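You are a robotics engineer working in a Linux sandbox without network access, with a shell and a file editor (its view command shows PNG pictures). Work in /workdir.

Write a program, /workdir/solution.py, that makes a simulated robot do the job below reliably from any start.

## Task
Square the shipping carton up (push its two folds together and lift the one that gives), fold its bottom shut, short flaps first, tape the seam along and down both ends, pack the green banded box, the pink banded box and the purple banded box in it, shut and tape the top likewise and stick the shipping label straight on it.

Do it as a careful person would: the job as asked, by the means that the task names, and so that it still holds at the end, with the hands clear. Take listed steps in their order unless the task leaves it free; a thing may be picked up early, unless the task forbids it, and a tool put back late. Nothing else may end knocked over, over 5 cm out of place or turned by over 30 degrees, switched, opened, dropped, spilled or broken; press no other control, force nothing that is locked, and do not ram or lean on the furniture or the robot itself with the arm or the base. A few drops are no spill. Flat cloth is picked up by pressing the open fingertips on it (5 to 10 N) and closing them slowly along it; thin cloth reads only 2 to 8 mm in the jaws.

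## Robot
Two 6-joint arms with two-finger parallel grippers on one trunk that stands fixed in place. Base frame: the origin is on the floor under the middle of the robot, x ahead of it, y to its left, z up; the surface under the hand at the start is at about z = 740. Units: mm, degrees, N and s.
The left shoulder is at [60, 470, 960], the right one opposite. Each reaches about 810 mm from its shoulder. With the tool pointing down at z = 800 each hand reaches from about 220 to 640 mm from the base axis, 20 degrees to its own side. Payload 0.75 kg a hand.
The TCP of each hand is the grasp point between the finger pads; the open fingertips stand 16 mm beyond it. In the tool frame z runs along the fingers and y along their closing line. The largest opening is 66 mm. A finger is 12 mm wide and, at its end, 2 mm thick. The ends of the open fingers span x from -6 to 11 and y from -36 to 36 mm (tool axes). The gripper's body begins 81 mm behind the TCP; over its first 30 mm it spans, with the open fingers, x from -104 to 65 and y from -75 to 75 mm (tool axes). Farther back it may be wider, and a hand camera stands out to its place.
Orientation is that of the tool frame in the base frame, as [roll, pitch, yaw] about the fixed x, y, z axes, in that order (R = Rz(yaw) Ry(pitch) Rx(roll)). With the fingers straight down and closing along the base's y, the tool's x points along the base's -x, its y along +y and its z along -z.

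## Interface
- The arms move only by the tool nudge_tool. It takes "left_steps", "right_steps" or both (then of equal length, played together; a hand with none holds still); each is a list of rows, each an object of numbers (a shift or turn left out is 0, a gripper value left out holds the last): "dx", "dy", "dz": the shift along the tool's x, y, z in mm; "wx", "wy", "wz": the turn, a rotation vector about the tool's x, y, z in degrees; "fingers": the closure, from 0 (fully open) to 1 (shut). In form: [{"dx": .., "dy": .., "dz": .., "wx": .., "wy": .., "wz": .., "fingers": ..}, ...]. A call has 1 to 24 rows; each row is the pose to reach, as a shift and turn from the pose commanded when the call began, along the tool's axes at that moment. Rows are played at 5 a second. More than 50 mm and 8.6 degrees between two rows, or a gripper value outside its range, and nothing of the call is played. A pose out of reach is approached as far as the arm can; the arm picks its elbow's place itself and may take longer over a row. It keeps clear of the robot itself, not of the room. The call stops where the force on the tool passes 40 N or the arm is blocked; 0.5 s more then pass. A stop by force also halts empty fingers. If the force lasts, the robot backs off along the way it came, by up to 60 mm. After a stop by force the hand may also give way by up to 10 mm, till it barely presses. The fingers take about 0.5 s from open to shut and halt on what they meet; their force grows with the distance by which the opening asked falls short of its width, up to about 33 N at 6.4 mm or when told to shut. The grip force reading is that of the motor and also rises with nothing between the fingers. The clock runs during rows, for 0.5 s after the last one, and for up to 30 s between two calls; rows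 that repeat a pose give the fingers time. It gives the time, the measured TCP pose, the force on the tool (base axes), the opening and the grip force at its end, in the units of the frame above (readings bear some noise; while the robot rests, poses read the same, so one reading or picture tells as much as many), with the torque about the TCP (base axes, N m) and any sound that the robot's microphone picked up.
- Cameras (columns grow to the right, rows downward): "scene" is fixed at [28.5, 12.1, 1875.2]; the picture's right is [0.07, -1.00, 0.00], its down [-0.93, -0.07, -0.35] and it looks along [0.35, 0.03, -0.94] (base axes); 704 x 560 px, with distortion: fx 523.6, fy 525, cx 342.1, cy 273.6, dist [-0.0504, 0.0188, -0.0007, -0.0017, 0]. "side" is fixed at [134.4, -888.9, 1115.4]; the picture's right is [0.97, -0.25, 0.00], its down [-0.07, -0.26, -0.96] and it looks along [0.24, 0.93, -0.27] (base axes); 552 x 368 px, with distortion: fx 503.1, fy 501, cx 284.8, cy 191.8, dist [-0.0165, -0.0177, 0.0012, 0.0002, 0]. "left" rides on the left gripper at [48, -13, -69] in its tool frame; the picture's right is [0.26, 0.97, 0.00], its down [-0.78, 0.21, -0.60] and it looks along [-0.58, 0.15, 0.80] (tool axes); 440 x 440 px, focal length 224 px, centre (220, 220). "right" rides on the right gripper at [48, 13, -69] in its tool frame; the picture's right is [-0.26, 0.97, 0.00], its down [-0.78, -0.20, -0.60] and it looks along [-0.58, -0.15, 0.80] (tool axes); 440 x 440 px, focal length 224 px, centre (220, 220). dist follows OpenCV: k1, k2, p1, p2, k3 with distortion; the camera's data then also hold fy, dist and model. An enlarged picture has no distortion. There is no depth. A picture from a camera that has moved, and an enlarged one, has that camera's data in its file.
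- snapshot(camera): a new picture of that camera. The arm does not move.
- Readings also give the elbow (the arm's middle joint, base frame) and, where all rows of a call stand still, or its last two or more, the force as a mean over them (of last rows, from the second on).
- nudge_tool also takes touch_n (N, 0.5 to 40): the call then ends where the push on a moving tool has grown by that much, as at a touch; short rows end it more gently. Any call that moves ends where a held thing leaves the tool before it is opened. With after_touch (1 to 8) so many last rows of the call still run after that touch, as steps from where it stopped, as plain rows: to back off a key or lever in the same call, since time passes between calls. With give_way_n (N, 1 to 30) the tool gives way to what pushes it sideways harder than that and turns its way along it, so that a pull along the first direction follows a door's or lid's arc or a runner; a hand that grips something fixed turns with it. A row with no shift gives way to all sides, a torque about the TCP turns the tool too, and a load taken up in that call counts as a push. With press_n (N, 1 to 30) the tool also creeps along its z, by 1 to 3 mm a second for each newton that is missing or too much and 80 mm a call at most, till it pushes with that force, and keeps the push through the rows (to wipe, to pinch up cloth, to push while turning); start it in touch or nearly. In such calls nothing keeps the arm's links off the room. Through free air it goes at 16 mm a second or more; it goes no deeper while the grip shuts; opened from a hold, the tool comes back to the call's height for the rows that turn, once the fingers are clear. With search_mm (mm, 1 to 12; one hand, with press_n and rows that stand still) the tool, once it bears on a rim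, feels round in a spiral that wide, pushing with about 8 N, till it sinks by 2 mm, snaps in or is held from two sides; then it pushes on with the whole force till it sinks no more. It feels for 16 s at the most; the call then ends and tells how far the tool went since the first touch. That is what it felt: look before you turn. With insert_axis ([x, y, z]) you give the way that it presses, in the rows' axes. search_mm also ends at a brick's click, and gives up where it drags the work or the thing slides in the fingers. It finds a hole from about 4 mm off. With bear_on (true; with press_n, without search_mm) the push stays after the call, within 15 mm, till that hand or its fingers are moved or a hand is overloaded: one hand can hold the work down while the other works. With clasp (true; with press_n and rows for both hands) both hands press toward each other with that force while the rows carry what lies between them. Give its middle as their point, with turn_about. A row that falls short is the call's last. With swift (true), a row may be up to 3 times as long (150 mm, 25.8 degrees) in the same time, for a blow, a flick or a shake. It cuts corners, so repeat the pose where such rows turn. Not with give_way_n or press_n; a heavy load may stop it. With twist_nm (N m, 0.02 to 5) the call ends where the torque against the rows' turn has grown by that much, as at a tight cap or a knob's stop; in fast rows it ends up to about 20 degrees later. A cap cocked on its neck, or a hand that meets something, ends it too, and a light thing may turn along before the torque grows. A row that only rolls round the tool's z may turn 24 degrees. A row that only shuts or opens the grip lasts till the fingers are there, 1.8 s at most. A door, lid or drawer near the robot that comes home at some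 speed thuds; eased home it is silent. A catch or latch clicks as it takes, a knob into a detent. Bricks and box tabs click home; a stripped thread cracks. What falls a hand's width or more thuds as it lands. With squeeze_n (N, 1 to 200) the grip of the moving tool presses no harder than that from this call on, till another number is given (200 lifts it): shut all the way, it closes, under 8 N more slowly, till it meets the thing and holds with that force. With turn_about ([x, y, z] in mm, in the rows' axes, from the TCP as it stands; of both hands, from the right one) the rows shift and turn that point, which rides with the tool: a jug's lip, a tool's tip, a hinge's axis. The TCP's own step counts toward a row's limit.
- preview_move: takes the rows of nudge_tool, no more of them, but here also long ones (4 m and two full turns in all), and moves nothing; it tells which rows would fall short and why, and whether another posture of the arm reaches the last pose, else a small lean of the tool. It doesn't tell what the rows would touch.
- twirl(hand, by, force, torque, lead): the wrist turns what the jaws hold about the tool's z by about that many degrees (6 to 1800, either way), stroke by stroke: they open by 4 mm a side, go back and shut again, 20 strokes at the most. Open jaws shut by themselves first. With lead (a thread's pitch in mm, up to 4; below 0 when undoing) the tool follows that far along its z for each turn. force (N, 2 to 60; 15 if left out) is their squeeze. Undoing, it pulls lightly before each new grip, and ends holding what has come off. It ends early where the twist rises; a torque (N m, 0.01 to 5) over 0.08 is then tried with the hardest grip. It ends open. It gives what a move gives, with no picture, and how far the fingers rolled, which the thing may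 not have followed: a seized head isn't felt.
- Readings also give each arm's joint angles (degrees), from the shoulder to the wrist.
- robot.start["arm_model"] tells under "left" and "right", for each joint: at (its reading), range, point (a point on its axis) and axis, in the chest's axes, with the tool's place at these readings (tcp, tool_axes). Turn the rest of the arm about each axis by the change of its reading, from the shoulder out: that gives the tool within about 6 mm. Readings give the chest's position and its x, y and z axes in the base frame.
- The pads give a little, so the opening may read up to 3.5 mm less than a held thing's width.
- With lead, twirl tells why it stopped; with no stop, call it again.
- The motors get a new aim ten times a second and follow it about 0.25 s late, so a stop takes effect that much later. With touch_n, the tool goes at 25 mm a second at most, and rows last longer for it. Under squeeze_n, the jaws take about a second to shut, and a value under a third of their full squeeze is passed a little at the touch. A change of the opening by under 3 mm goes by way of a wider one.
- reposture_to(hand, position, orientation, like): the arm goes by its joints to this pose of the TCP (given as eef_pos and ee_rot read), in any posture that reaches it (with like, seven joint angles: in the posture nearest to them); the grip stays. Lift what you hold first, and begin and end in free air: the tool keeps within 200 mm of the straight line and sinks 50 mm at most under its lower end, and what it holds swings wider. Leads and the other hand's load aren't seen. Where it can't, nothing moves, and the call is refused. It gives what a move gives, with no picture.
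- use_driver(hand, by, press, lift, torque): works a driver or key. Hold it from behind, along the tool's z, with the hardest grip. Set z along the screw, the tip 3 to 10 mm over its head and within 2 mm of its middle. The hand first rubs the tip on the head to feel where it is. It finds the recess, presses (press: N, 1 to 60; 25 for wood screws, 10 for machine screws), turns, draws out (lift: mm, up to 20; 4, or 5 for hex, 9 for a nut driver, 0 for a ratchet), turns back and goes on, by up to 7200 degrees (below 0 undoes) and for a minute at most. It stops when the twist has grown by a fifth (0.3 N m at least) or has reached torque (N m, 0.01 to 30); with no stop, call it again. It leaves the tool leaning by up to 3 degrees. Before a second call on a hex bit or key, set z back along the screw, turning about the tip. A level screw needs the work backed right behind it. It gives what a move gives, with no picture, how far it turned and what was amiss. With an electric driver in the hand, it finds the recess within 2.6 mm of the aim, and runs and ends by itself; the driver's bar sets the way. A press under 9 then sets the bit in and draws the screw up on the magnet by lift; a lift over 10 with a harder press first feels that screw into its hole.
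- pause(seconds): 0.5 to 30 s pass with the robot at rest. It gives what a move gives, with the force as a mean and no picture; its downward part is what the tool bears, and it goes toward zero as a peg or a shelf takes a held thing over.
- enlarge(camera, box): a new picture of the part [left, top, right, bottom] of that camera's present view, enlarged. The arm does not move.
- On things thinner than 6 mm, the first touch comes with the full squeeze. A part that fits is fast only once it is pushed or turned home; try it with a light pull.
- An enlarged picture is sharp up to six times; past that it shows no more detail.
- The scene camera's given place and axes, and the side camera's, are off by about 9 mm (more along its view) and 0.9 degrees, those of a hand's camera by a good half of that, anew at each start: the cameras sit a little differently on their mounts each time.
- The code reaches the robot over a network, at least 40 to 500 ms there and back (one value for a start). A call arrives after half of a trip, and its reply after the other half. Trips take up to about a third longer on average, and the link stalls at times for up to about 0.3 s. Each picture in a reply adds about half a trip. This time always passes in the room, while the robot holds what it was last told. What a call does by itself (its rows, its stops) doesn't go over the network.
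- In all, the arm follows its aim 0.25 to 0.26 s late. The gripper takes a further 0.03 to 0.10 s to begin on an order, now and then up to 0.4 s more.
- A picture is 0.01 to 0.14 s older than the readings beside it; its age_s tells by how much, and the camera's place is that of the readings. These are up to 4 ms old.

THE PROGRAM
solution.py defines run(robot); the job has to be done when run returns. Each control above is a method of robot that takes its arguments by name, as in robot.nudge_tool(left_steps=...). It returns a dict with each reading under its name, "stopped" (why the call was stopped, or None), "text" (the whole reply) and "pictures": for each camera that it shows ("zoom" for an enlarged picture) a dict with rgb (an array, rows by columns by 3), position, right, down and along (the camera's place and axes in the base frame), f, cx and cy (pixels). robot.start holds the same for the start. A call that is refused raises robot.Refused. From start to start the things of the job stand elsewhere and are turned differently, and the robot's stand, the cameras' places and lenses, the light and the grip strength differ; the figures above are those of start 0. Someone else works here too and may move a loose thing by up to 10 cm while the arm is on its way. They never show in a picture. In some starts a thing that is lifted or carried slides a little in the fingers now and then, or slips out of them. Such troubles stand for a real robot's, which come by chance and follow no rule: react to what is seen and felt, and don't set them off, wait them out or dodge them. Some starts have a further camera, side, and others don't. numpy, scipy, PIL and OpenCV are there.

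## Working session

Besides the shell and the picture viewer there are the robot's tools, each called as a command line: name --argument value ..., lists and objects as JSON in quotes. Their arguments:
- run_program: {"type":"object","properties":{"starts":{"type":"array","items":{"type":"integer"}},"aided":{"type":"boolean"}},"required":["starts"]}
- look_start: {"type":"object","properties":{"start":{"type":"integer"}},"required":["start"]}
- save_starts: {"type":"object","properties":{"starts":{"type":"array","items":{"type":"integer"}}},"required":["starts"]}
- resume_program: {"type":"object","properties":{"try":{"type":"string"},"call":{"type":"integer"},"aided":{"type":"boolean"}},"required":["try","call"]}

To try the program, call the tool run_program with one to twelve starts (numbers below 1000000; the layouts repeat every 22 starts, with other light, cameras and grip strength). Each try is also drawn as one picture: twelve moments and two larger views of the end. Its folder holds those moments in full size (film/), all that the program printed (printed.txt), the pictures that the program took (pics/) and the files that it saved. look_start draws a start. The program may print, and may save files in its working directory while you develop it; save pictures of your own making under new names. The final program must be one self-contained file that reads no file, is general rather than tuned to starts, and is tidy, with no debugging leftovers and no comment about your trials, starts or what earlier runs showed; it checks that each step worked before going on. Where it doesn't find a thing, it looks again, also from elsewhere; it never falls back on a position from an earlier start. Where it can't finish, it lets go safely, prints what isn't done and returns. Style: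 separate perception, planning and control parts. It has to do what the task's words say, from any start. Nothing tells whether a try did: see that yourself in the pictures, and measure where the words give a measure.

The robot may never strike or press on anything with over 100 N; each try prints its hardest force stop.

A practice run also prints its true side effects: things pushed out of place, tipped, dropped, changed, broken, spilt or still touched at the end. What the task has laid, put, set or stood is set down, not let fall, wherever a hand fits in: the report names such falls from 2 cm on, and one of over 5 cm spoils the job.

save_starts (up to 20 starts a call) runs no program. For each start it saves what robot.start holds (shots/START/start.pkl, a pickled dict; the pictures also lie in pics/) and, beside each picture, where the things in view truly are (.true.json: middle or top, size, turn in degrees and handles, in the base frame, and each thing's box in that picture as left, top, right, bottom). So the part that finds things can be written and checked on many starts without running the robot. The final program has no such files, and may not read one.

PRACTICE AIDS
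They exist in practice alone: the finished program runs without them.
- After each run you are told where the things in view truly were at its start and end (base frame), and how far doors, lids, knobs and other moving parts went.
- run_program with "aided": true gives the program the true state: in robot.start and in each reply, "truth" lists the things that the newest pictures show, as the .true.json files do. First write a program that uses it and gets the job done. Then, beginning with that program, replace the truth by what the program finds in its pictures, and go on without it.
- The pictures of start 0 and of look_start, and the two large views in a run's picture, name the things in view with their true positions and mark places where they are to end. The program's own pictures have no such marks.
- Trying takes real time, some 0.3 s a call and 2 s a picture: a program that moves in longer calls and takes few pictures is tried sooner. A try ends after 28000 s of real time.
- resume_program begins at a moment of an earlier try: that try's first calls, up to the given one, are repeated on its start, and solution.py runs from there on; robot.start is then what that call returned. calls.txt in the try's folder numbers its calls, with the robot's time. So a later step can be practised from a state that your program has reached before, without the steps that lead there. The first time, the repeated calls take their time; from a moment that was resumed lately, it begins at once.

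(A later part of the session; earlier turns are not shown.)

run_program --starts '[101,102,103,104,105,106,107,108,109,110,111]'

```text
start 101: the program ran to its end; ended at 1034 s after 487 calls; force stops 2, the hardest at 40 N; side effects: none; picture: runs/075_start101/film.png
truly, at the start (base frame, mm): shipping carton middle [430.0, 100.0, 742.0], turned -100.0 degrees; green banded box middle [518.0, 539.0, 800.0], turned 147.0 degrees; shipping carton inside top [373.0, 110.0, 826.0], turned -100.0 degrees; pink banded box middle [468.0, 453.0, 800.0], turned 149.0 degrees; purple banded box middle [417.0, 366.0, 800.0], turned 151.0 degrees; shipping label middle [390.0, -401.0, 821.0], turned -96.0 degrees; shipping carton back bottom flap middle [296.0, -44.0, 752.0], turned to 0.0 degrees (shut 90.0, open 0.0); shipping carton back wall middle [401.0, -62.0, 752.0], turned to 178.0 degrees (shut 90.0, open 0.0); shipping carton front bottom flap middle [326.0, 119.0, 742.0], turned to 0.0 degrees (shut 90.0, open 0.0); shipping carton left bottom flap middle [336.0, 155.0, 749.0], turned to 0.0 degrees (shut 90.0, open 0.0); shipping carton left wall middle [437.0, 137.0, 749.0], turned to 2.0 degrees (shut 90.0, open 0.0); goods board middle [468.0, 453.0, 743.0], turned 149.0 degrees; shipping carton back top flap middle [506.0, -81.0, 752.0], turned to 0.0 degrees (shut 90.0, open 0.0); shipping carton front top flap middle [535.0, 81.0, 742.0], turned to 0.0 degrees (shut 90.0, open 0.0); red tape gun middle [403.0, -259.0, 775.0], turned -1.0 degrees; shipping carton left top flap middle [538.0, 119.0, 749.0], turned to 0.0 degrees (shut 90.0, open 0.0)
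truly, at the end (base frame, mm): shipping carton middle [456.0, -145.0, 888.0], turned -13.0 degrees; green banded box middle [518.0, 539.0, 800.0], turned 147.0 degrees; shipping carton inside top [475.0, -63.0, 947.0], turned -13.0 degrees; pink banded box middle [468.0, 453.0, 800.0], turned 149.0 degrees; purple banded box middle [417.0, 366.0, 800.0], turned 151.0 degrees; shipping label middle [386.0, -410.0, 821.0], turned -91.0 degrees; shipping carton front bottom flap middle [466.0, -104.0, 953.0], turned to 90.1 degrees (shut 90.0, open 0.0); shipping carton left bottom flap middle [399.0, -46.0, 948.0], turned to 91.4 degrees (shut 90.0, open 0.0); label feeder middle [412.0, -411.0, 783.0], turned -91.0 degrees; shipping carton left wall middle [359.0, -36.0, 888.0], turned to 88.7 degrees (shut 90.0, open 0.0); tape gun board middle [412.0, -334.0, 743.0], turned -96.0 degrees; red tape gun middle [468.0, -291.0, 775.0], turned -4.0 degrees; shipping carton right bottom flap middle [555.0, -81.0, 948.0], turned to 91.7 degrees (shut 90.0, open 0.0); shipping carton back bottom flap middle [489.0, -23.0, 953.0], turned to 90.1 degrees (shut 90.0, open 0.0); shipping carton front top flap middle [457.0, -145.0, 781.0], turned to 0.8 degrees (shut 90.0, open 0.0); goods board middle [468.0, 453.0, 743.0], turned 149.0 degrees
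truly, parts that move: shipping carton back bottom flap turns from 90 (shut) to 0 (open) degrees: 0 at the start, -1.5 to 90.4 on the way, 90.1 at the end; shipping carton back wall turns from 90 (shut) to 0 (open) degrees: 178 at the start, 45 to 178 on the way, 91.3 at the end; shipping carton front bottom flap turns from 90 (shut) to 0 (open) degrees: 0 at the start, -1.5 to 90.4 on the way, 90.1 at the end; shipping carton left bottom flap turns from 90 (shut) to 0 (open) degrees: 0 at the start, 0 to 151.2 on the way, 91.4 at the end; shipping carton left wall turns from 90 (shut) to 0 (open) degrees: 2 at the start, 2 to 135 on the way, 88.7 at the end; shipping carton back top flap turns from 90 (shut) to 0 (open) degrees: 0 at the start, -1.5 to 2.5 on the way, 0.1 at the end; shipping carton front top flap turns from 90 (shut) to 0 (open) degrees: 0 at the start, -0.6 to 2.7 on the way, 0.8 at the end; shipping carton left top flap turns from 90 (shut) to 0 (open) degrees: 0 at the start, 0 to 0 on the way, -0 at the end
Setback: the tape does not take
Setback: the tape does not take
Setback: it slipped out of the fingers
Setback: the tape does not take
Stopped while taping the bottom: the tape does not take.
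Not done: taping the bottom; turning the carton over; packing the green banded box; packing the pink banded box; packing the purple banded box; folding the top shut; taping the top; sticking the label on.

start 102: the program ran to its end; ended at 1150 s after 533 calls; force stops 0; side effects: none; picture: runs/075_start102/film.png
truly, at the start (base frame, mm): shipping carton middle [378.0, 113.0, 742.0], turned -90.0 degrees; green banded box middle [517.0, 448.0, 800.0], turned 81.0 degrees; shipping carton inside top [319.0, 113.0, 826.0], turned -90.0 degrees; pink banded box middle [418.0, 461.0, 800.0], turned 83.0 degrees; purple banded box middle [319.0, 473.0, 800.0], turned 85.0 degrees; shipping label middle [413.0, -417.0, 821.0], turned -90.0 degrees; shipping carton back bottom flap middle [271.0, -52.0, 751.0], turned to 0.0 degrees (shut 90.0, open 0.0); shipping carton front bottom flap middle [271.0, 113.0, 742.0], turned to 0.0 degrees (shut 90.0, open 0.0); shipping carton back wall middle [378.0, -52.0, 751.0], turned to 178.0 degrees (shut 90.0, open 0.0); shipping carton right bottom flap middle [275.0, -90.0, 745.0], turned to -0.0 degrees (shut 90.0, open 0.0); shipping carton left bottom flap middle [275.0, 151.0, 749.0], turned to 0.0 degrees (shut 90.0, open 0.0); shipping carton right wall middle [378.0, -90.0, 745.0], turned to 2.0 degrees (shut 90.0, open 0.0); shipping carton left wall middle [378.0, 150.0, 749.0], turned to 2.0 degrees (shut 90.0, open 0.0); shipping carton back top flap middle [485.0, -52.0, 751.0], turned to 0.0 degrees (shut 90.0, open 0.0); shipping carton front top flap middle [485.0, 113.0, 742.0], turned to 0.0 degrees (shut 90.0, open 0.0); shipping carton left top flap middle [481.0, 150.0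, 749.0], turned to 0.0 degrees (shut 90.0, open 0.0)
truly, at the end (base frame, mm): shipping carton middle [395.0, 46.0, 806.0], turned -36.0 degrees; green banded box middle [419.0, -70.0, 801.0], turned 55.0 degrees; shipping carton inside top [346.0, -23.0, 748.0], turned -36.0 degrees; pink banded box middle [280.0, 25.0, 801.0], turned 56.0 degrees; purple banded box middle [349.0, -23.0, 797.0], turned 55.0 degrees; shipping label middle [324.0, -57.0, 873.0], turned 55.0 degrees; shipping carton back top flap middle [327.0, -61.0, 871.0], turned to 89.8 degrees (shut 90.0, open 0.0); label feeder middle [439.0, -417.0, 783.0], turned -90.0 degrees; red tape gun middle [411.0, -263.0, 775.0], turned 7.0 degrees; shipping carton right top flap middle [413.0, -73.0, 867.0], turned to 89.8 degrees (shut 90.0, open 0.0); shipping carton back wall middle [303.0, -95.0, 806.0], turned to 92.3 degrees (shut 90.0, open 0.0); tape gun board middle [428.0, -347.0, 743.0], turned -90.0 degrees; shipping carton left top flap middle [285.0, 23.0, 867.0], turned to 89.8 degrees (shut 90.0, open 0.0); shipping carton right wall middle [448.0, -96.0, 806.0], turned to 87.7 degrees (shut 90.0, open 0.0); shipping carton front top flap middle [371.0, 11.0, 871.0], turned to 90.1 degrees (shut 90.0, open 0.0); goods board middle [418.0, 461.0, 743.0], turned 83.0 degrees
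truly, parts that move: shipping carton back bottom flap turns from 90 (shut) to 0 (open) degrees: 0 at the start, 0 to 90.4 on the way, 90 at the end; shipping carton front bottom flap turns from 90 (shut) to 0 (open) degrees: 0 at the start, 0 to 90.4 on the way, 90 at the end; shipping carton back wall turns from 90 (shut) to 0 (open) degrees: 178 at the start, 45 to 178 on the way, 92.3 at the end; shipping carton right bottom flap turns from 90 (shut) to 0 (open) degrees: -0 at the start, -0 to 153.5 on the way, 89.7 at the end; shipping carton left bottom flap turns from 90 (shut) to 0 (open) degrees: 0 at the start, 0 to 151.2 on the way, 89.7 at the end; shipping carton right wall turns from 90 (shut) to 0 (open) degrees: 2 at the start, 2 to 135 on the way, 87.7 at the end; shipping carton left wall turns from 90 (shut) to 0 (open) degrees: 2 at the start, 2 to 135 on the way, 87.7 at the end; shipping carton back top flap turns from 90 (shut) to 0 (open) degrees: 0 at the start, -1.6 to 90.3 on the way, 89.8 at the end
The carton is packed, taped and labelled.

start 103: the program ran to its end; ended at 1184 s after 558 calls; force stops 1, the hardest at 40 N; side effects: none; picture: runs/075_start103/film.png
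truly, at the start (base frame, mm): shipping carton middle [378.0, 113.0, 742.0], turned -90.0 degrees; green banded box middle [487.0, 317.0, 800.0], turned -14.0 degrees; shipping carton inside top [319.0, 113.0, 826.0], turned -90.0 degrees; pink banded box middle [507.0, 415.0, 800.0], turned -12.0 degrees; purple banded box middle [527.0, 513.0, 800.0], turned -10.0 degrees; shipping label middle [413.0, -417.0, 821.0], turned -90.0 degrees; shipping carton back bottom flap middle [271.0, -52.0, 751.0], turned to 0.0 degrees (shut 90.0, open 0.0); shipping carton right bottom flap middle [275.0, -90.0, 745.0], turned to -0.0 degrees (shut 90.0, open 0.0); shipping carton back wall middle [378.0, -52.0, 751.0], turned to 178.0 degrees (shut 90.0, open 0.0); shipping carton right wall middle [378.0, -90.0, 745.0], turned to 2.0 degrees (shut 90.0, open 0.0); shipping carton front bottom flap middle [271.0, 113.0, 742.0], turned to 0.0 degrees (shut 90.0, open 0.0); shipping carton left bottom flap middle [275.0, 151.0, 749.0], turned to 0.0 degrees (shut 90.0, open 0.0); shipping carton left wall middle [378.0, 150.0, 749.0], turned to 2.0 degrees (shut 90.0, open 0.0); shipping carton back top flap middle [485.0, -52.0, 751.0], turned to 0.0 degrees (shut 90.0, open 0.0); shipping carton front top flap middle [485.0, 113.0, 742.0], turned to 0.0 degrees (shut 90.0, open 0.0); shipping carton left top flap middle [481.0, 150.0, 749.0], turned to 0.0 degrees (shut 90.0, open 0.0)
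truly, at the end (base frame, mm): shipping carton middle [404.0, 43.0, 806.0], turned -37.0 degrees; green banded box middle [422.0, -76.0, 801.0], turned 53.0 degrees; shipping carton inside top [353.0, -24.0, 748.0], turned -37.0 degrees; pink banded box middle [289.0, 26.0, 801.0], turned 54.0 degrees; purple banded box middle [357.0, -25.0, 797.0], turned 53.0 degrees; shipping label middle [332.0, -58.0, 873.0], turned 53.0 degrees; shipping carton back top flap middle [333.0, -62.0, 871.0], turned to 90.0 degrees (shut 90.0, open 0.0); label feeder middle [439.0, -417.0, 783.0], turned -90.0 degrees; shipping carton right top flap middle [419.0, -75.0, 867.0], turned to 89.8 degrees (shut 90.0, open 0.0); red tape gun middle [423.0, -265.0, 775.0], turned 6.0 degrees; shipping carton back wall middle [308.0, -95.0, 806.0], turned to 92.3 degrees (shut 90.0, open 0.0); tape gun board middle [428.0, -347.0, 743.0], turned -90.0 degrees; shipping carton left top flap middle [293.0, 24.0, 867.0], turned to 89.8 degrees (shut 90.0, open 0.0); shipping carton front top flap middle [379.0, 10.0, 871.0], turned to 90.1 degrees (shut 90.0, open 0.0); shipping carton right wall middle [453.0, -99.0, 806.0], turned to 87.7 degrees (shut 90.0, open 0.0); shipping carton left wall middle [259.0, 48.0, 806.0], turned to 87.7 degrees (shut 90.0, open 0.0)
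truly, parts that move: shipping carton back bottom flap turns from 90 (shut) to 0 (open) degrees: 0 at the start, -1.5 to 90.3 on the way, 90 at the end; shipping carton right bottom flap turns from 90 (shut) to 0 (open) degrees: -0 at the start, -0 to 149.5 on the way, 89.7 at the end; shipping carton back wall turns from 90 (shut) to 0 (open) degrees: 178 at the start, 45 to 178 on the way, 92.3 at the end; shipping carton right wall turns from 90 (shut) to 0 (open) degrees: 2 at the start, 2 to 135 on the way, 87.7 at the end; shipping carton front bottom flap turns from 90 (shut) to 0 (open) degrees: 0 at the start, -1.5 to 90.3 on the way, 90 at the end; shipping carton left bottom flap turns from 90 (shut) to 0 (open) degrees: 0 at the start, 0 to 147.7 on the way, 89.7 at the end; shipping carton left wall turns from 90 (shut) to 0 (open) degrees: 2 at the start, 2 to 135 on the way, 87.7 at the end; shipping carton back top flap turns from 90 (shut) to 0 (open) degrees: 0 at the start, -1.5 to 90.3 on the way, 90 at the end
The carton is packed, taped and labelled.

start 104: the program ran to its end; ended at 1237 s after 531 calls; force stops 1, the hardest at 40 N; side effects: none; picture: runs/075_start104/film.png
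truly, at the start (base frame, mm): shipping carton middle [441.0, 123.0, 742.0], turned -87.0 degrees; green banded box middle [622.0, 494.0, 800.0], turned 109.0 degrees; shipping carton inside top [383.0, 120.0, 826.0], turned -87.0 degrees; pink banded box middle [529.0, 458.0, 800.0], turned 111.0 degrees; purple banded box middle [436.0, 422.0, 800.0], turned 113.0 degrees; shipping label middle [454.0, -413.0, 821.0], turned -92.0 degrees; shipping carton back bottom flap middle [345.0, -48.0, 751.0], turned to 0.0 degrees (shut 90.0, open 0.0); shipping carton right bottom flap middle [351.0, -85.0, 745.0], turned to -0.0 degrees (shut 90.0, open 0.0); shipping carton front bottom flap middle [335.0, 117.0, 742.0], turned to 0.0 degrees (shut 90.0, open 0.0); shipping carton back wall middle [451.0, -42.0, 751.0], turned to 178.0 degrees (shut 90.0, open 0.0); shipping carton left bottom flap middle [337.0, 155.0, 749.0], turned to 0.0 degrees (shut 90.0, open 0.0); shipping carton right wall middle [453.0, -79.0, 745.0], turned to 2.0 degrees (shut 90.0, open 0.0); shipping carton left wall middle [439.0, 160.0, 749.0], turned to 2.0 degrees (shut 90.0, open 0.0); goods board middle [529.0, 458.0, 743.0], turned 111.0 degrees; shipping carton back top flap middle [557.0, -36.0, 751.0], turned to 0.0 degrees (shut 90.0, open 0.0); shipping carton left top flap middle [542.0, 166.0, 749.0], turned to 0.0 degrees (shut 90.0, open 0.0)
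truly, at the end (base frame, mm): shipping carton middle [396.0, 45.0, 806.0], turned -34.0 degrees; green banded box middle [417.0, -67.0, 801.0], turned -124.0 degrees; shipping carton inside top [349.0, -25.0, 748.0], turned -34.0 degrees; pink banded box middle [276.0, 25.0, 801.0], turned -123.0 degrees; purple banded box middle [343.0, -24.0, 797.0], turned -123.0 degrees; shipping label middle [327.0, -59.0, 873.0], turned 56.0 degrees; shipping carton back top flap middle [325.0, -60.0, 871.0], turned to 89.8 degrees (shut 90.0, open 0.0); shipping carton right top flap middle [415.0, -69.0, 867.0], turned to 89.8 degrees (shut 90.0, open 0.0); shipping carton back wall middle [302.0, -95.0, 806.0], turned to 90.0 degrees (shut 90.0, open 0.0); label feeder middle [480.0, -413.0, 783.0], turned -92.0 degrees; red tape gun middle [462.0, -270.0, 775.0], turned 3.0 degrees; shipping carton left top flap middle [282.0, 19.0, 867.0], turned to 89.8 degrees (shut 90.0, open 0.0); tape gun board middle [471.0, -343.0, 743.0], turned -92.0 degrees; shipping carton front top flap middle [372.0, 10.0, 871.0], turned to 90.1 degrees (shut 90.0, open 0.0); shipping carton right wall middle [450.0, -92.0, 806.0], turned to 90.0 degrees (shut 90.0, open 0.0); shipping carton left wall middle [247.0, 43.0, 806.0], turned to 90.0 degrees (shut 90.0, open 0.0)
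truly, parts that move: shipping carton back bottom flap turns from 90 (shut) to 0 (open) degrees: 0 at the start, -1.5 to 90.5 on the way, 90 at the end; shipping carton right bottom flap turns from 90 (shut) to 0 (open) degrees: -0 at the start, -0 to 155.7 on the way, 89.7 at the end; shipping carton front bottom flap turns from 90 (shut) to 0 (open) degrees: 0 at the start, -1.5 to 90.5 on the way, 90 at the end; shipping carton back wall turns from 90 (shut) to 0 (open) degrees: 178 at the start, 45 to 178 on the way, 90 at the end; shipping carton left bottom flap turns from 90 (shut) to 0 (open) degrees: 0 at the start, 0 to 148.8 on the way, 89.7 at the end; shipping carton right wall turns from 90 (shut) to 0 (open) degrees: 2 at the start, 2 to 135 on the way, 90 at the end; shipping carton left wall turns from 90 (shut) to 0 (open) degrees: 2 at the start, 2 to 135 on the way, 90 at the end; shipping carton back top flap turns from 90 (shut) to 0 (open) degrees: 0 at the start, -1.5 to 90.3 on the way, 89.8 at the end
The carton is packed, taped and labelled.

start 105: the program ran to its end; ended at 1074 s after 522 calls; force stops 1, the hardest at 40 N; side effects: none; picture: runs/075_start105/film.png
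truly, at the start (base frame, mm): shipping carton middle [361.0, 95.0, 742.0], turned -85.0 degrees; green banded box middle [473.0, 508.0, 800.0], turned -172.0 degrees; shipping carton inside top [302.0, 90.0, 826.0], turned -85.0 degrees; pink banded box middle [491.0, 410.0, 800.0], turned -170.0 degrees; purple banded box middle [509.0, 311.0, 800.0], turned -168.0 degrees; shipping label middle [413.0, -406.0, 821.0], turned -86.0 degrees; shipping carton back wall middle [375.0, -69.0, 751.0], turned to 178.0 degrees (shut 90.0, open 0.0); shipping carton back bottom flap middle [269.0, -79.0, 751.0], turned to 0.0 degrees (shut 90.0, open 0.0); shipping carton right wall middle [378.0, -107.0, 745.0], turned to 2.0 degrees (shut 90.0, open 0.0); shipping carton right bottom flap middle [276.0, -116.0, 745.0], turned to -0.0 degrees (shut 90.0, open 0.0); shipping carton back top flap middle [481.0, -60.0, 751.0], turned to 0.0 degrees (shut 90.0, open 0.0); shipping carton front bottom flap middle [254.0, 86.0, 742.0], turned to 0.0 degrees (shut 90.0, open 0.0); shipping carton left wall middle [357.0, 132.0, 749.0], turned to 2.0 degrees (shut 90.0, open 0.0); shipping carton left bottom flap middle [255.0, 123.0, 749.0], turned to 0.0 degrees (shut 90.0, open 0.0); shipping carton front top flap middle [467.0, 104.0, 742.0], turned to 0.0 degrees (shut 90.0, open 0.0); red tape gun middle [401.0, -264.0, 775.0], turned 9.0 degrees
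truly, at the end (base frame, mm): shipping carton middle [401.0, 45.0, 806.0], turned -34.0 degrees; green banded box middle [420.0, -70.0, 801.0], turned -123.0 degrees; shipping carton inside top [354.0, -25.0, 748.0], turned -34.0 degrees; pink banded box middle [288.0, 24.0, 801.0], turned -123.0 degrees; purple banded box middle [355.0, -24.0, 797.0], turned -124.0 degrees; shipping label middle [332.0, -56.0, 873.0], turned 56.0 degrees; shipping carton back top flap middle [330.0, -60.0, 871.0], turned to 89.9 degrees (shut 90.0, open 0.0); label feeder middle [440.0, -404.0, 783.0], turned -86.0 degrees; red tape gun middle [414.0, -261.0, 775.0], turned 9.0 degrees; shipping carton right top flap middle [420.0, -69.0, 867.0], turned to 89.8 degrees (shut 90.0, open 0.0); shipping carton back wall middle [306.0, -95.0, 806.0], turned to 90.1 degrees (shut 90.0, open 0.0); tape gun board middle [423.0, -335.0, 743.0], turned -86.0 degrees; shipping carton left top flap middle [287.0, 20.0, 867.0], turned to 89.8 degrees (shut 90.0, open 0.0); shipping carton front top flap middle [377.0, 10.0, 871.0], turned to 90.1 degrees (shut 90.0, open 0.0); shipping carton right wall middle [454.0, -93.0, 806.0], turned to 89.9 degrees (shut 90.0, open 0.0); goods board middle [491.0, 410.0, 743.0], turned -170.0 degrees
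truly, parts that move: shipping carton back wall turns from 90 (shut) to 0 (open) degrees: 178 at the start, 45 to 178 on the way, 90.1 at the end; shipping carton back bottom flap turns from 90 (shut) to 0 (open) degrees: 0 at the start, -1.3 to 90.3 on the way, 90 at the end; shipping carton right wall turns from 90 (shut) to 0 (open) degrees: 2 at the start, 2 to 135 on the way, 89.9 at the end; shipping carton right bottom flap turns from 90 (shut) to 0 (open) degrees: -0 at the start, -0 to 148.8 on the way, 89.7 at the end; shipping carton back top flap turns from 90 (shut) to 0 (open) degrees: 0 at the start, -1.5 to 90.3 on the way, 89.9 at the end; shipping carton front bottom flap turns from 90 (shut) to 0 (open) degrees: 0 at the start, -1.4 to 90.3 on the way, 90 at the end; shipping carton left wall turns from 90 (shut) to 0 (open) degrees: 2 at the start, 2 to 135 on the way, 89.9 at the end; shipping carton left bottom flap turns from 90 (shut) to 0 (open) degrees: 0 at the start, 0 to 149.1 on the way, 89.7 at the end
The carton is packed, taped and labelled.

start 106: the program ran to its end; ended at 1142 s after 539 calls; force stops 0; side effects: none; picture: runs/075_start106/film.png
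truly, at the start (base frame, mm): shipping carton middle [370.0, 98.0, 742.0], turned -74.0 degrees; green banded box middle [460.0, 396.0, 800.0], turned -100.0 degrees; shipping carton inside top [314.0, 82.0, 826.0], turned -74.0 degrees; pink banded box middle [560.0, 382.0, 800.0], turned -98.0 degrees; purple banded box middle [659.0, 369.0, 800.0], turned -96.0 degrees; shipping label middle [411.0, -421.0, 821.0], turned -90.0 degrees; shipping carton back wall middle [415.0, -60.0, 751.0], turned to 178.0 degrees (shut 90.0, open 0.0); shipping carton back bottom flap middle [313.0, -90.0, 751.0], turned to -0.0 degrees (shut 90.0, open 0.0); shipping carton right bottom flap middle [327.0, -125.0, 745.0], turned to 0.4 degrees (shut 90.0, open 0.0); shipping carton right wall middle [425.0, -97.0, 745.0], turned to 2.0 degrees (shut 90.0, open 0.0); shipping carton front bottom flap middle [267.0, 69.0, 742.0], turned to 0.0 degrees (shut 90.0, open 0.0); shipping carton left bottom flap middle [261.0, 106.0, 749.0], turned to 0.0 degrees (shut 90.0, open 0.0); shipping carton left wall middle [360.0, 134.0, 749.0], turned to 2.0 degrees (shut 90.0, open 0.0); shipping carton back top flap middle [518.0, -31.0, 751.0], turned to 0.0 degrees (shut 90.0, open 0.0); shipping carton right top flap middle [524.0, -68.0, 745.0], turned to -0.0 degrees (shut 90.0, open 0.0); shipping carton front top flap middle [472.0, 128.0, 742.0], turned to 0.0 degrees (shut 90.0, open 0.0)
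truly, at the end (base frame, mm): shipping carton middle [396.0, 33.0, 806.0], turned -34.0 degrees; green banded box middle [420.0, -77.0, 801.0], turned 58.0 degrees; shipping carton inside top [348.0, -36.0, 748.0], turned -34.0 degrees; pink banded box middle [282.0, 8.0, 801.0], turned 57.0 degrees; purple banded box middle [349.0, -34.0, 797.0], turned 57.0 degrees; shipping label middle [328.0, -72.0, 873.0], turned 56.0 degrees; shipping carton back top flap middle [330.0, -75.0, 871.0], turned to 89.9 degrees (shut 90.0, open 0.0); label feeder middle [438.0, -420.0, 783.0], turned -90.0 degrees; shipping carton right top flap middle [416.0, -85.0, 867.0], turned to 89.8 degrees (shut 90.0, open 0.0); red tape gun middle [415.0, -270.0, 775.0], turned 5.0 degrees; shipping carton back wall middle [306.0, -110.0, 806.0], turned to 92.3 degrees (shut 90.0, open 0.0); tape gun board middle [426.0, -351.0, 743.0], turned -90.0 degrees; shipping carton left top flap middle [286.0, 8.0, 867.0], turned to 89.8 degrees (shut 90.0, open 0.0); shipping carton right wall middle [451.0, -107.0, 806.0], turned to 87.7 degrees (shut 90.0, open 0.0); shipping carton front top flap middle [372.0, -1.0, 871.0], turned to 90.1 degrees (shut 90.0, open 0.0); shipping carton left wall middle [250.0, 30.0, 806.0], turned to 87.7 degrees (shut 90.0, open 0.0)
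truly, parts that move: shipping carton back wall turns from 90 (shut) to 0 (open) degrees: 178 at the start, 45 to 178 on the way, 92.3 at the end; shipping carton back bottom flap turns from 90 (shut) to 0 (open) degrees: -0 at the start, -0.9 to 90.5 on the way, 90 at the end; shipping carton right bottom flap turns from 90 (shut) to 0 (open) degrees: 0.4 at the start, 0.4 to 154 on the way, 89.7 at the end; shipping carton right wall turns from 90 (shut) to 0 (open) degrees: 2 at the start, 2 to 135 on the way, 87.7 at the end; shipping carton front bottom flap turns from 90 (shut) to 0 (open) degrees: 0 at the start, -1.1 to 90.5 on the way, 90 at the end; shipping carton left bottom flap turns from 90 (shut) to 0 (open) degrees: 0 at the start, 0 to 153 on the way, 89.7 at the end; shipping carton left wall turns from 90 (shut) to 0 (open) degrees: 2 at the start, 2 to 135 on the way, 87.7 at the end; shipping carton back top flap turns from 90 (shut) to 0 (open) degrees: 0 at the start, -1.5 to 90.3 on the way, 89.9 at the end
Setback: the box sits askew in the fingers
The carton is packed, taped and labelled.

start 107: the program ran to its end; ended at 1115 s after 526 calls; force stops 2, the hardest at 40 N; side effects: none; picture: runs/075_start107/film.png
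truly, at the start (base frame, mm): shipping carton middle [378.0, 113.0, 742.0], turned -90.0 degrees; green banded box middle [526.0, 365.0, 800.0], turned -25.0 degrees; shipping carton inside top [319.0, 113.0, 826.0], turned -90.0 degrees; pink banded box middle [566.0, 457.0, 800.0], turned -23.0 degrees; purple banded box middle [606.0, 549.0, 800.0], turned -21.0 degrees; shipping label middle [413.0, -417.0, 821.0], turned -90.0 degrees; shipping carton back wall middle [378.0, -52.0, 751.0], turned to 178.0 degrees (shut 90.0, open 0.0); shipping carton back bottom flap middle [271.0, -52.0, 751.0], turned to 0.0 degrees (shut 90.0, open 0.0); shipping carton right wall middle [378.0, -90.0, 745.0], turned to 2.0 degrees (shut 90.0, open 0.0); shipping carton right bottom flap middle [275.0, -90.0, 745.0], turned to -0.0 degrees (shut 90.0, open 0.0); shipping carton back top flap middle [485.0, -52.0, 751.0], turned to 0.0 degrees (shut 90.0, open 0.0); shipping carton front bottom flap middle [271.0, 113.0, 742.0], turned to 0.0 degrees (shut 90.0, open 0.0); shipping carton left wall middle [378.0, 150.0, 749.0], turned to 2.0 degrees (shut 90.0, open 0.0); shipping carton left bottom flap middle [275.0, 151.0, 749.0], turned to 0.0 degrees (shut 90.0, open 0.0); shipping carton front top flap middle [485.0, 113.0, 742.0], turned to 0.0 degrees (shut 90.0, open 0.0); shipping carton left top flap middle [481.0, 150.0, 749.0], turned to 0.0 degrees (shut 90.0, open 0.0)
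truly, at the end (base frame, mm): shipping carton middle [397.0, 42.0, 806.0], turned -33.0 degrees; green banded box middle [421.0, -71.0, 801.0], turned 56.0 degrees; shipping carton inside top [351.0, -29.0, 748.0], turned -33.0 degrees; pink banded box middle [276.0, 18.0, 801.0], turned 56.0 degrees; purple banded box middle [350.0, -31.0, 797.0], turned 57.0 degrees; shipping label middle [326.0, -61.0, 874.0], turned 57.0 degrees; shipping carton back top flap middle [326.0, -63.0, 871.0], turned to 90.0 degrees (shut 90.0, open 0.0); red tape gun middle [415.0, -275.0, 775.0], turned 5.0 degrees; label feeder middle [439.0, -417.0, 783.0], turned -90.0 degrees; shipping carton right top flap middle [417.0, -71.0, 867.0], turned to 89.8 degrees (shut 90.0, open 0.0); shipping carton back wall middle [303.0, -98.0, 806.0], turned to 89.4 degrees (shut 90.0, open 0.0); tape gun board middle [428.0, -347.0, 743.0], turned -90.0 degrees; shipping carton left top flap middle [283.0, 15.0, 867.0], turned to 89.8 degrees (shut 90.0, open 0.0); shipping carton front top flap middle [374.0, 7.0, 871.0], turned to 90.1 degrees (shut 90.0, open 0.0); shipping carton right wall middle [452.0, -95.0, 806.0], turned to 90.6 degrees (shut 90.0, open 0.0); shipping carton left wall middle [248.0, 38.0, 806.0], turned to 90.6 degrees (shut 90.0, open 0.0)
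truly, parts that move: shipping carton back wall turns from 90 (shut) to 0 (open) degrees: 178 at the start, 45 to 178 on the way, 89.4 at the end; shipping carton back bottom flap turns from 90 (shut) to 0 (open) degrees: 0 at the start, 0 to 90.5 on the way, 90 at the end; shipping carton right wall turns from 90 (shut) to 0 (open) degrees: 2 at the start, 2 to 135 on the way, 90.6 at the end; shipping carton right bottom flap turns from 90 (shut) to 0 (open) degrees: -0 at the start, -0 to 153.2 on the way, 89.7 at the end; shipping carton back top flap turns from 90 (shut) to 0 (open) degrees: 0 at the start, -1.5 to 90.3 on the way, 90 at the end; shipping carton front bottom flap turns from 90 (shut) to 0 (open) degrees: 0 at the start, 0 to 90.5 on the way, 90 at the end; shipping carton left wall turns from 90 (shut) to 0 (open) degrees: 2 at the start, 2 to 135 on the way, 90.6 at the end; shipping carton left bottom flap turns from 90 (shut) to 0 (open) degrees: 0 at the start, 0 to 155.5 on the way, 89.7 at the end
The carton is packed, taped and labelled.

start 108: the program ran to its end; ended at 1181 s after 528 calls; force stops 3, the hardest at 40 N; side effects: none; picture: runs/075_start108/film.png
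truly, at the start (base frame, mm): green banded box middle [566.0, 355.0, 800.0], turned 83.0 degrees; shipping carton inside top [354.0, 92.0, 826.0], turned -80.0 degrees; pink banded box middle [466.0, 363.0, 800.0], turned 85.0 degrees; purple banded box middle [366.0, 371.0, 800.0], turned 87.0 degrees; shipping label middle [433.0, -405.0, 821.0], turned -76.0 degrees; shipping carton back bottom flap middle [336.0, -79.0, 752.0], turned to 0.0 degrees (shut 90.0, open 0.0); shipping carton right bottom flap middle [347.0, -115.0, 745.0], turned to -0.0 degrees (shut 90.0, open 0.0); shipping carton front bottom flap middle [307.0, 83.0, 742.0], turned to 0.0 degrees (shut 90.0, open 0.0); shipping carton back wall middle [441.0, -60.0, 752.0], turned to 178.0 degrees (shut 90.0, open 0.0); shipping carton left bottom flap middle [304.0, 121.0, 749.0], turned to 0.0 degrees (shut 90.0, open 0.0); shipping carton left wall middle [405.0, 139.0, 749.0], turned to 2.0 degrees (shut 90.0, open 0.0); red tape gun middle [397.0, -268.0, 775.0], turned 19.0 degrees; shipping carton back top flap middle [546.0, -41.0, 752.0], turned to 0.0 degrees (shut 90.0, open 0.0); shipping carton right top flap middle [549.0, -79.0, 745.0], turned to 0.1 degrees (shut 90.0, open 0.0); goods board middle [466.0, 363.0, 743.0], turned 85.0 degrees; shipping carton front top flap middle [517.0, 121.0, 742.0], turned to 0.0 degrees (shut 90.0, open 0.0)
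truly, at the end (base frame, mm): shipping carton middle [399.0, 46.0, 806.0], turned -36.0 degrees; green banded box middle [418.0, -72.0, 801.0], turned -125.0 degrees; shipping carton inside top [349.0, -23.0, 748.0], turned -36.0 degrees; pink banded box middle [278.0, 30.0, 801.0], turned -123.0 degrees; purple banded box middle [348.0, -24.0, 797.0], turned -126.0 degrees; shipping label middle [325.0, -58.0, 873.0], turned 55.0 degrees; shipping carton back top flap middle [330.0, -61.0, 871.0], turned to 89.9 degrees (shut 90.0, open 0.0); red tape gun middle [395.0, -250.0, 775.0], turned 10.0 degrees; label feeder middle [458.0, -399.0, 783.0], turned -76.0 degrees; shipping carton right top flap middle [416.0, -73.0, 867.0], turned to 89.8 degrees (shut 90.0, open 0.0); shipping carton back wall middle [305.0, -95.0, 806.0], turned to 92.3 degrees (shut 90.0, open 0.0); shipping carton left top flap middle [288.0, 23.0, 867.0], turned to 89.8 degrees (shut 90.0, open 0.0); tape gun board middle [431.0, -334.0, 743.0], turned -76.0 degrees; goods board middle [466.0, 363.0, 743.0], turned 85.0 degrees; shipping carton front top flap middle [374.0, 12.0, 871.0], turned to 90.1 degrees (shut 90.0, open 0.0); shipping carton right wall middle [450.0, -96.0, 806.0], turned to 87.7 degrees (shut 90.0, open 0.0)
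truly, parts that move: shipping carton back bottom flap turns from 90 (shut) to 0 (open) degrees: 0 at the start, -1.5 to 90.4 on the way, 90 at the end; shipping carton right bottom flap turns from 90 (shut) to 0 (open) degrees: -0 at the start, -0 to 154.2 on the way, 89.7 at the end; shipping carton front bottom flap turns from 90 (shut) to 0 (open) degrees: 0 at the start, -1.5 to 90.4 on the way, 90 at the end; shipping carton back wall turns from 90 (shut) to 0 (open) degrees: 178 at the start, 45 to 178 on the way, 92.3 at the end; shipping carton left bottom flap turns from 90 (shut) to 0 (open) degrees: 0 at the start, 0 to 151.1 on the way, 89.7 at the end; shipping carton left wall turns from 90 (shut) to 0 (open) degrees: 2 at the start, 2 to 135 on the way, 87.7 at the end; shipping carton back top flap turns from 90 (shut) to 0 (open) degrees: 0 at the start, -1.4 to 90.3 on the way, 89.9 at the end; shipping carton right top flap turns from 90 (shut) to 0 (open) degrees: 0.1 at the start, -0.1 to 99.3 on the way, 89.8 at the end
The carton is packed, taped and labelled.

start 109: the program ran to its end; ended at 1227 s after 541 calls; force stops 1, the hardest at 40 N; side effects: none; picture: runs/075_start109/film.png
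truly, at the start (base frame, mm): shipping carton middle [422.0, 139.0, 742.0], turned -100.0 degrees; green banded box middle [623.0, 498.0, 800.0], turned 111.0 degrees; shipping carton inside top [364.0, 149.0, 826.0], turned -100.0 degrees; pink banded box middle [531.0, 458.0, 800.0], turned 113.0 degrees; purple banded box middle [439.0, 419.0, 800.0], turned 115.0 degrees; shipping label middle [409.0, -405.0, 821.0], turned -92.0 degrees; shipping carton back bottom flap middle [290.0, -6.0, 751.0], turned to 0.0 degrees (shut 90.0, open 0.0); shipping carton right bottom flap middle [287.0, -44.0, 745.0], turned to -0.0 degrees (shut 90.0, open 0.0); shipping carton back wall middle [395.0, -24.0, 751.0], turned to 178.0 degrees (shut 90.0, open 0.0); shipping carton right wall middle [388.0, -61.0, 745.0], turned to 2.0 degrees (shut 90.0, open 0.0); shipping carton front bottom flap middle [317.0, 157.0, 742.0], turned to 0.0 degrees (shut 90.0, open 0.0); shipping carton left bottom flap middle [327.0, 193.0, 749.0], turned to 0.0 degrees (shut 90.0, open 0.0); shipping carton left wall middle [429.0, 176.0, 749.0], turned to 2.0 degrees (shut 90.0, open 0.0); shipping carton back top flap middle [500.0, -42.0, 751.0], turned to 0.0 degrees (shut 90.0, open 0.0); goods board middle [531.0, 458.0, 743.0], turned 113.0 degrees; shipping carton front top flap middle [527.0, 121.0, 742.0], turned to 0.0 degrees (shut 90.0, open 0.0)
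truly, at the end (base frame, mm): shipping carton middle [392.0, 45.0, 806.0], turned -31.0 degrees; green banded box middle [412.0, -59.0, 801.0], turned -119.0 degrees; shipping carton inside top [348.0, -27.0, 748.0], turned -31.0 degrees; pink banded box middle [273.0, 22.0, 801.0], turned -123.0 degrees; purple banded box middle [343.0, -28.0, 797.0], turned -122.0 degrees; shipping label middle [322.0, -61.0, 873.0], turned 59.0 degrees; shipping carton back top flap middle [321.0, -60.0, 871.0], turned to 90.0 degrees (shut 90.0, open 0.0); label feeder middle [436.0, -406.0, 783.0], turned -92.0 degrees; shipping carton right top flap middle [415.0, -66.0, 867.0], turned to 89.8 degrees (shut 90.0, open 0.0); red tape gun middle [423.0, -253.0, 775.0], turned 2.0 degrees; shipping carton back wall middle [300.0, -96.0, 806.0], turned to 87.9 degrees (shut 90.0, open 0.0); tape gun board middle [427.0, -336.0, 743.0], turned -92.0 degrees; shipping carton left top flap middle [276.0, 14.0, 867.0], turned to 89.8 degrees (shut 90.0, open 0.0); shipping carton front top flap middle [370.0, 9.0, 871.0], turned to 90.1 degrees (shut 90.0, open 0.0); shipping carton right wall middle [450.0, -89.0, 806.0], turned to 92.1 degrees (shut 90.0, open 0.0); shipping carton left wall middle [241.0, 37.0, 806.0], turned to 92.1 degrees (shut 90.0, open 0.0)
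truly, parts that move: shipping carton back bottom flap turns from 90 (shut) to 0 (open) degrees: 0 at the start, 0 to 90.3 on the way, 90 at the end; shipping carton right bottom flap turns from 90 (shut) to 0 (open) degrees: -0 at the start, -0 to 146 on the way, 89.7 at the end; shipping carton back wall turns from 90 (shut) to 0 (open) degrees: 178 at the start, 45 to 178 on the way, 87.9 at the end; shipping carton right wall turns from 90 (shut) to 0 (open) degrees: 2 at the start, 2 to 135 on the way, 92.1 at the end; shipping carton front bottom flap turns from 90 (shut) to 0 (open) degrees: 0 at the start, 0 to 90.3 on the way, 90 at the end; shipping carton left bottom flap turns from 90 (shut) to 0 (open) degrees: 0 at the start, 0 to 152.2 on the way, 89.7 at the end; shipping carton left wall turns from 90 (shut) to 0 (open) degrees: 2 at the start, 2 to 135 on the way, 92.1 at the end; shipping carton back top flap turns from 90 (shut) to 0 (open) degrees: 0 at the start, -1.5 to 90.3 on the way, 90 at the end
The carton is packed, taped and labelled.

start 110: the program ran to its end; ended at 1183 s after 547 calls; force stops 1, the hardest at 40 N; side effects: none; picture: runs/075_start110/film.png
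truly, at the start (base frame, mm): shipping carton middle [338.0, 125.0, 742.0], turned -53.0 degrees; green banded box middle [474.0, 476.0, 800.0], turned -113.0 degrees; shipping carton inside top [291.0, 90.0, 826.0], turned -53.0 degrees; pink banded box middle [567.0, 440.0, 800.0], turned -111.0 degrees; purple banded box middle [660.0, 404.0, 800.0], turned -109.0 degrees; shipping label middle [406.0, -404.0, 821.0], turned -88.0 degrees; shipping carton back bottom flap middle [352.0, -71.0, 751.0], turned to 0.0 degrees (shut 90.0, open 0.0); shipping carton back wall middle [437.0, -7.0, 751.0], turned to 178.0 degrees (shut 90.0, open 0.0); shipping carton right bottom flap middle [377.0, -99.0, 745.0], turned to -0.0 degrees (shut 90.0, open 0.0); shipping carton right wall middle [460.0, -38.0, 745.0], turned to 2.0 degrees (shut 90.0, open 0.0); shipping carton front bottom flap middle [253.0, 61.0, 742.0], turned to 0.0 degrees (shut 90.0, open 0.0); shipping carton left bottom flap middle [234.0, 93.0, 749.0], turned to 0.0 degrees (shut 90.0, open 0.0); shipping carton left wall middle [316.0, 155.0, 749.0], turned to 2.0 degrees (shut 90.0, open 0.0); shipping carton back top flap middle [522.0, 57.0, 751.0], turned to 0.0 degrees (shut 90.0, open 0.0); red tape gun middle [399.0, -262.0, 775.0], turned 7.0 degrees; shipping carton front top flap middle [424.0, 189.0, 742.0], turned to 0.0 degrees (shut 90.0, open 0.0)
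truly, at the end (base frame, mm): shipping carton middle [395.0, 48.0, 806.0], turned -36.0 degrees; green banded box middle [413.0, -67.0, 801.0], turned -124.0 degrees; shipping carton inside top [345.0, -20.0, 748.0], turned -36.0 degrees; pink banded box middle [278.0, 30.0, 801.0], turned -124.0 degrees; purple banded box middle [341.0, -18.0, 799.0], turned -125.0 degrees; shipping label middle [323.0, -56.0, 873.0], turned 55.0 degrees; label feeder middle [432.0, -403.0, 783.0], turned -88.0 degrees; shipping carton back top flap middle [326.0, -59.0, 871.0], turned to 89.9 degrees (shut 90.0, open 0.0); red tape gun middle [409.0, -254.0, 775.0], turned 9.0 degrees; shipping carton right top flap middle [412.0, -71.0, 867.0], turned to 89.8 degrees (shut 90.0, open 0.0); shipping carton back wall middle [301.0, -93.0, 806.0], turned to 92.3 degrees (shut 90.0, open 0.0); tape gun board middle [418.0, -333.0, 743.0], turned -88.0 degrees; shipping carton left top flap middle [284.0, 26.0, 867.0], turned to 89.8 degrees (shut 90.0, open 0.0); shipping carton front top flap middle [370.0, 14.0, 871.0], turned to 90.1 degrees (shut 90.0, open 0.0); shipping carton right wall middle [446.0, -94.0, 806.0], turned to 87.7 degrees (shut 90.0, open 0.0); shipping carton left wall middle [249.0, 49.0, 806.0], turned to 87.7 degrees (shut 90.0, open 0.0)
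truly, parts that move: shipping carton back bottom flap turns from 90 (shut) to 0 (open) degrees: 0 at the start, 0 to 90.4 on the way, 90 at the end; shipping carton back wall turns from 90 (shut) to 0 (open) degrees: 178 at the start, 45 to 178 on the way, 92.3 at the end; shipping carton right bottom flap turns from 90 (shut) to 0 (open) degrees: -0 at the start, -0 to 153.1 on the way, 89.7 at the end; shipping carton right wall turns from 90 (shut) to 0 (open) degrees: 2 at the start, 2 to 135 on the way, 87.7 at the end; shipping carton front bottom flap turns from 90 (shut) to 0 (open) degrees: 0 at the start, 0 to 90.4 on the way, 90 at the end; shipping carton left bottom flap turns from 90 (shut) to 0 (open) degrees: 0 at the start, 0 to 150.9 on the way, 89.7 at the end; shipping carton left wall turns from 90 (shut) to 0 (open) degrees: 2 at the start, 2 to 135 on the way, 87.7 at the end; shipping carton back top flap turns from 90 (shut) to 0 (open) degrees: 0 at the start, -1.5 to 90.3 on the way, 89.9 at the end
The carton is packed, taped and labelled.

start 111: the program ran to its end; ended at 1068 s after 516 calls; force stops 0; side effects: none; picture: runs/075_start111/film.png
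truly, at the start (base frame, mm): green banded box middle [399.0, 466.0, 800.0], turned -107.0 degrees; shipping carton inside top [419.0, 113.0, 826.0], turned -90.0 degrees; pink banded box middle [496.0, 440.0, 800.0], turned -105.0 degrees; purple banded box middle [593.0, 414.0, 800.0], turned -103.0 degrees; shipping label middle [513.0, -417.0, 821.0], turned -90.0 degrees; shipping carton back bottom flap middle [371.0, -52.0, 751.0], turned to 0.0 degrees (shut 90.0, open 0.0); shipping carton right bottom flap middle [375.0, -90.0, 745.0], turned to -0.0 degrees (shut 90.0, open 0.0); shipping carton front bottom flap middle [371.0, 113.0, 742.0], turned to 0.0 degrees (shut 90.0, open 0.0); shipping carton left bottom flap middle [375.0, 151.0, 749.0], turned to 0.0 degrees (shut 90.0, open 0.0); shipping carton back wall middle [478.0, -52.0, 751.0], turned to 178.0 degrees (shut 90.0, open 0.0); shipping carton right wall middle [478.0, -90.0, 745.0], turned to 2.0 degrees (shut 90.0, open 0.0); shipping carton left wall middle [478.0, 151.0, 749.0], turned to 2.0 degrees (shut 90.0, open 0.0); shipping carton back top flap middle [585.0, -52.0, 751.0], turned to 0.0 degrees (shut 90.0, open 0.0); shipping carton front top flap middle [585.0, 113.0, 742.0], turned to 0.0 degrees (shut 90.0, open 0.0); shipping carton left top flap middle [581.0, 151.0, 749.0], turned to 0.0 degrees (shut 90.0, open 0.0); red tape gun middle [512.0, -275.0, 775.0], turned 5.0 degrees
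truly, at the end (base frame, mm): shipping carton middle [393.0, 48.0, 806.0], turned -35.0 degrees; green banded box middle [412.0, -62.0, 801.0], turned -123.0 degrees; shipping carton inside top [344.0, -21.0, 748.0], turned -35.0 degrees; pink banded box middle [278.0, 22.0, 801.0], turned -124.0 degrees; purple banded box middle [342.0, -23.0, 797.0], turned -126.0 degrees; shipping label middle [323.0, -55.0, 873.0], turned 56.0 degrees; shipping carton back top flap middle [325.0, -59.0, 871.0], turned to 90.0 degrees (shut 90.0, open 0.0); shipping carton right top flap middle [412.0, -70.0, 867.0], turned to 89.8 degrees (shut 90.0, open 0.0); shipping carton back wall middle [301.0, -94.0, 806.0], turned to 92.3 degrees (shut 90.0, open 0.0); shipping carton left top flap middle [282.0, 24.0, 867.0], turned to 89.8 degrees (shut 90.0, open 0.0); shipping carton front top flap middle [369.0, 14.0, 871.0], turned to 90.1 degrees (shut 90.0, open 0.0); shipping carton right wall middle [447.0, -93.0, 806.0], turned to 87.7 degrees (shut 90.0, open 0.0); label feeder middle [539.0, -417.0, 783.0], turned -90.0 degrees; red tape gun middle [517.0, -266.0, 775.0], turned 5.0 degrees; shipping carton left wall middle [247.0, 47.0, 806.0], turned to 87.7 degrees (shut 90.0, open 0.0); tape gun board middle [528.0, -347.0, 743.0], turned -90.0 degrees
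truly, parts that move: shipping carton back bottom flap turns from 90 (shut) to 0 (open) degrees: 0 at the start, 0 to 90.4 on the way, 90 at the end; shipping carton right bottom flap turns from 90 (shut) to 0 (open) degrees: -0 at the start, -0 to 150.2 on the way, 89.7 at the end; shipping carton front bottom flap turns from 90 (shut) to 0 (open) degrees: 0 at the start, 0 to 90.4 on the way, 90 at the end; shipping carton left bottom flap turns from 90 (shut) to 0 (open) degrees: 0 at the start, 0 to 155.2 on the way, 89.7 at the end; shipping carton back wall turns from 90 (shut) to 0 (open) degrees: 178 at the start, 45 to 178 on the way, 92.3 at the end; shipping carton right wall turns from 90 (shut) to 0 (open) degrees: 2 at the start, 2 to 135 on the way, 87.7 at the end; shipping carton left wall turns from 90 (shut) to 0 (open) degrees: 2 at the start, 2 to 135 on the way, 87.7 at the end; shipping carton back top flap turns from 90 (shut) to 0 (open) degrees: 0 at the start, -1.5 to 90.3 on the way, 90 at the end
The carton is packed, taped and labelled.
```

```bash
cd /workdir; ls runs/075_start101 runs/075_start101/pics | head -120 | tr '\n' ' '; cmp solution.py old/final_075.py && echo same
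```

```text
runs/075_start101: calls.txt film film.png pics printed.txt solution.py  runs/075_start101/pics: 000_left.json 000_left.png 000_right.json 000_right.png 000_scene.json 000_scene.png 000_side.json 000_side.png 002_zoom.json 002_zoom.png 005_left.json 005_left.png 007_left.json 007_left.png 010_left.json 010_left.png 012_left.json 012_left.png 016_left.json 016_left.png 019_left.json 019_left.png 021_left.json 021_left.png 024_left.json 024_left.png 027_right.json 027_right.png 030_right.json 030_right.png 033_right.json 033_right.png 035_right.json 035_right.png 038_right.json 038_right.png 041_right.json 041_right.png 043_right.json 043_right.png 046_right.json 046_right.png 049_zoom.json 049_zoom.png 052_zoom.json 052_zoom.png 053_zoom.json 053_zoom.png 056_zoom.json 056_zoom.png 058_zoom.json 058_zoom.png 072_zoom.json 072_zoom.png 074_zoom.json 074_zoom.png 098_zoom.json 098_zoom.png 106_zoom.json 106_zoom.png 108_zoom.json 108_zoom.png 110_zoom.json 110_zoom.png 121_zoom.json 121_zoom.png 122_zoom.json 122_zoom.png 124_zoom.json 124_zoom.png 134_zoom.json 134_zoom.png 136_zoom.json 136_zoom.png 148_zoom.json 148_zoom.png 149_zoom.json 149_zoom.png 151_zoom.json 151_zoom.png 163_zoom.json 163_zoom.png 166_right.json 166_right.png 168_right.json 168_right.png 176_zoom.json 176_zoom.png 180_zoom.json 180_zoom.png 189_zoom.json 189_zoom.png 202_zoom.json 202_zoom.png 215_zoom.json 215_zoom.png 244_zoom.json 244_zoom.png 246_right.json 246_right.png 248_right.json 248_right.png 250_right.json 250_right.png 260_zoom.json 260_zoom.png 263_zoom.json 263_zoom.png 273_zoom.json 273_zoom.png 312_zoom.json same
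```

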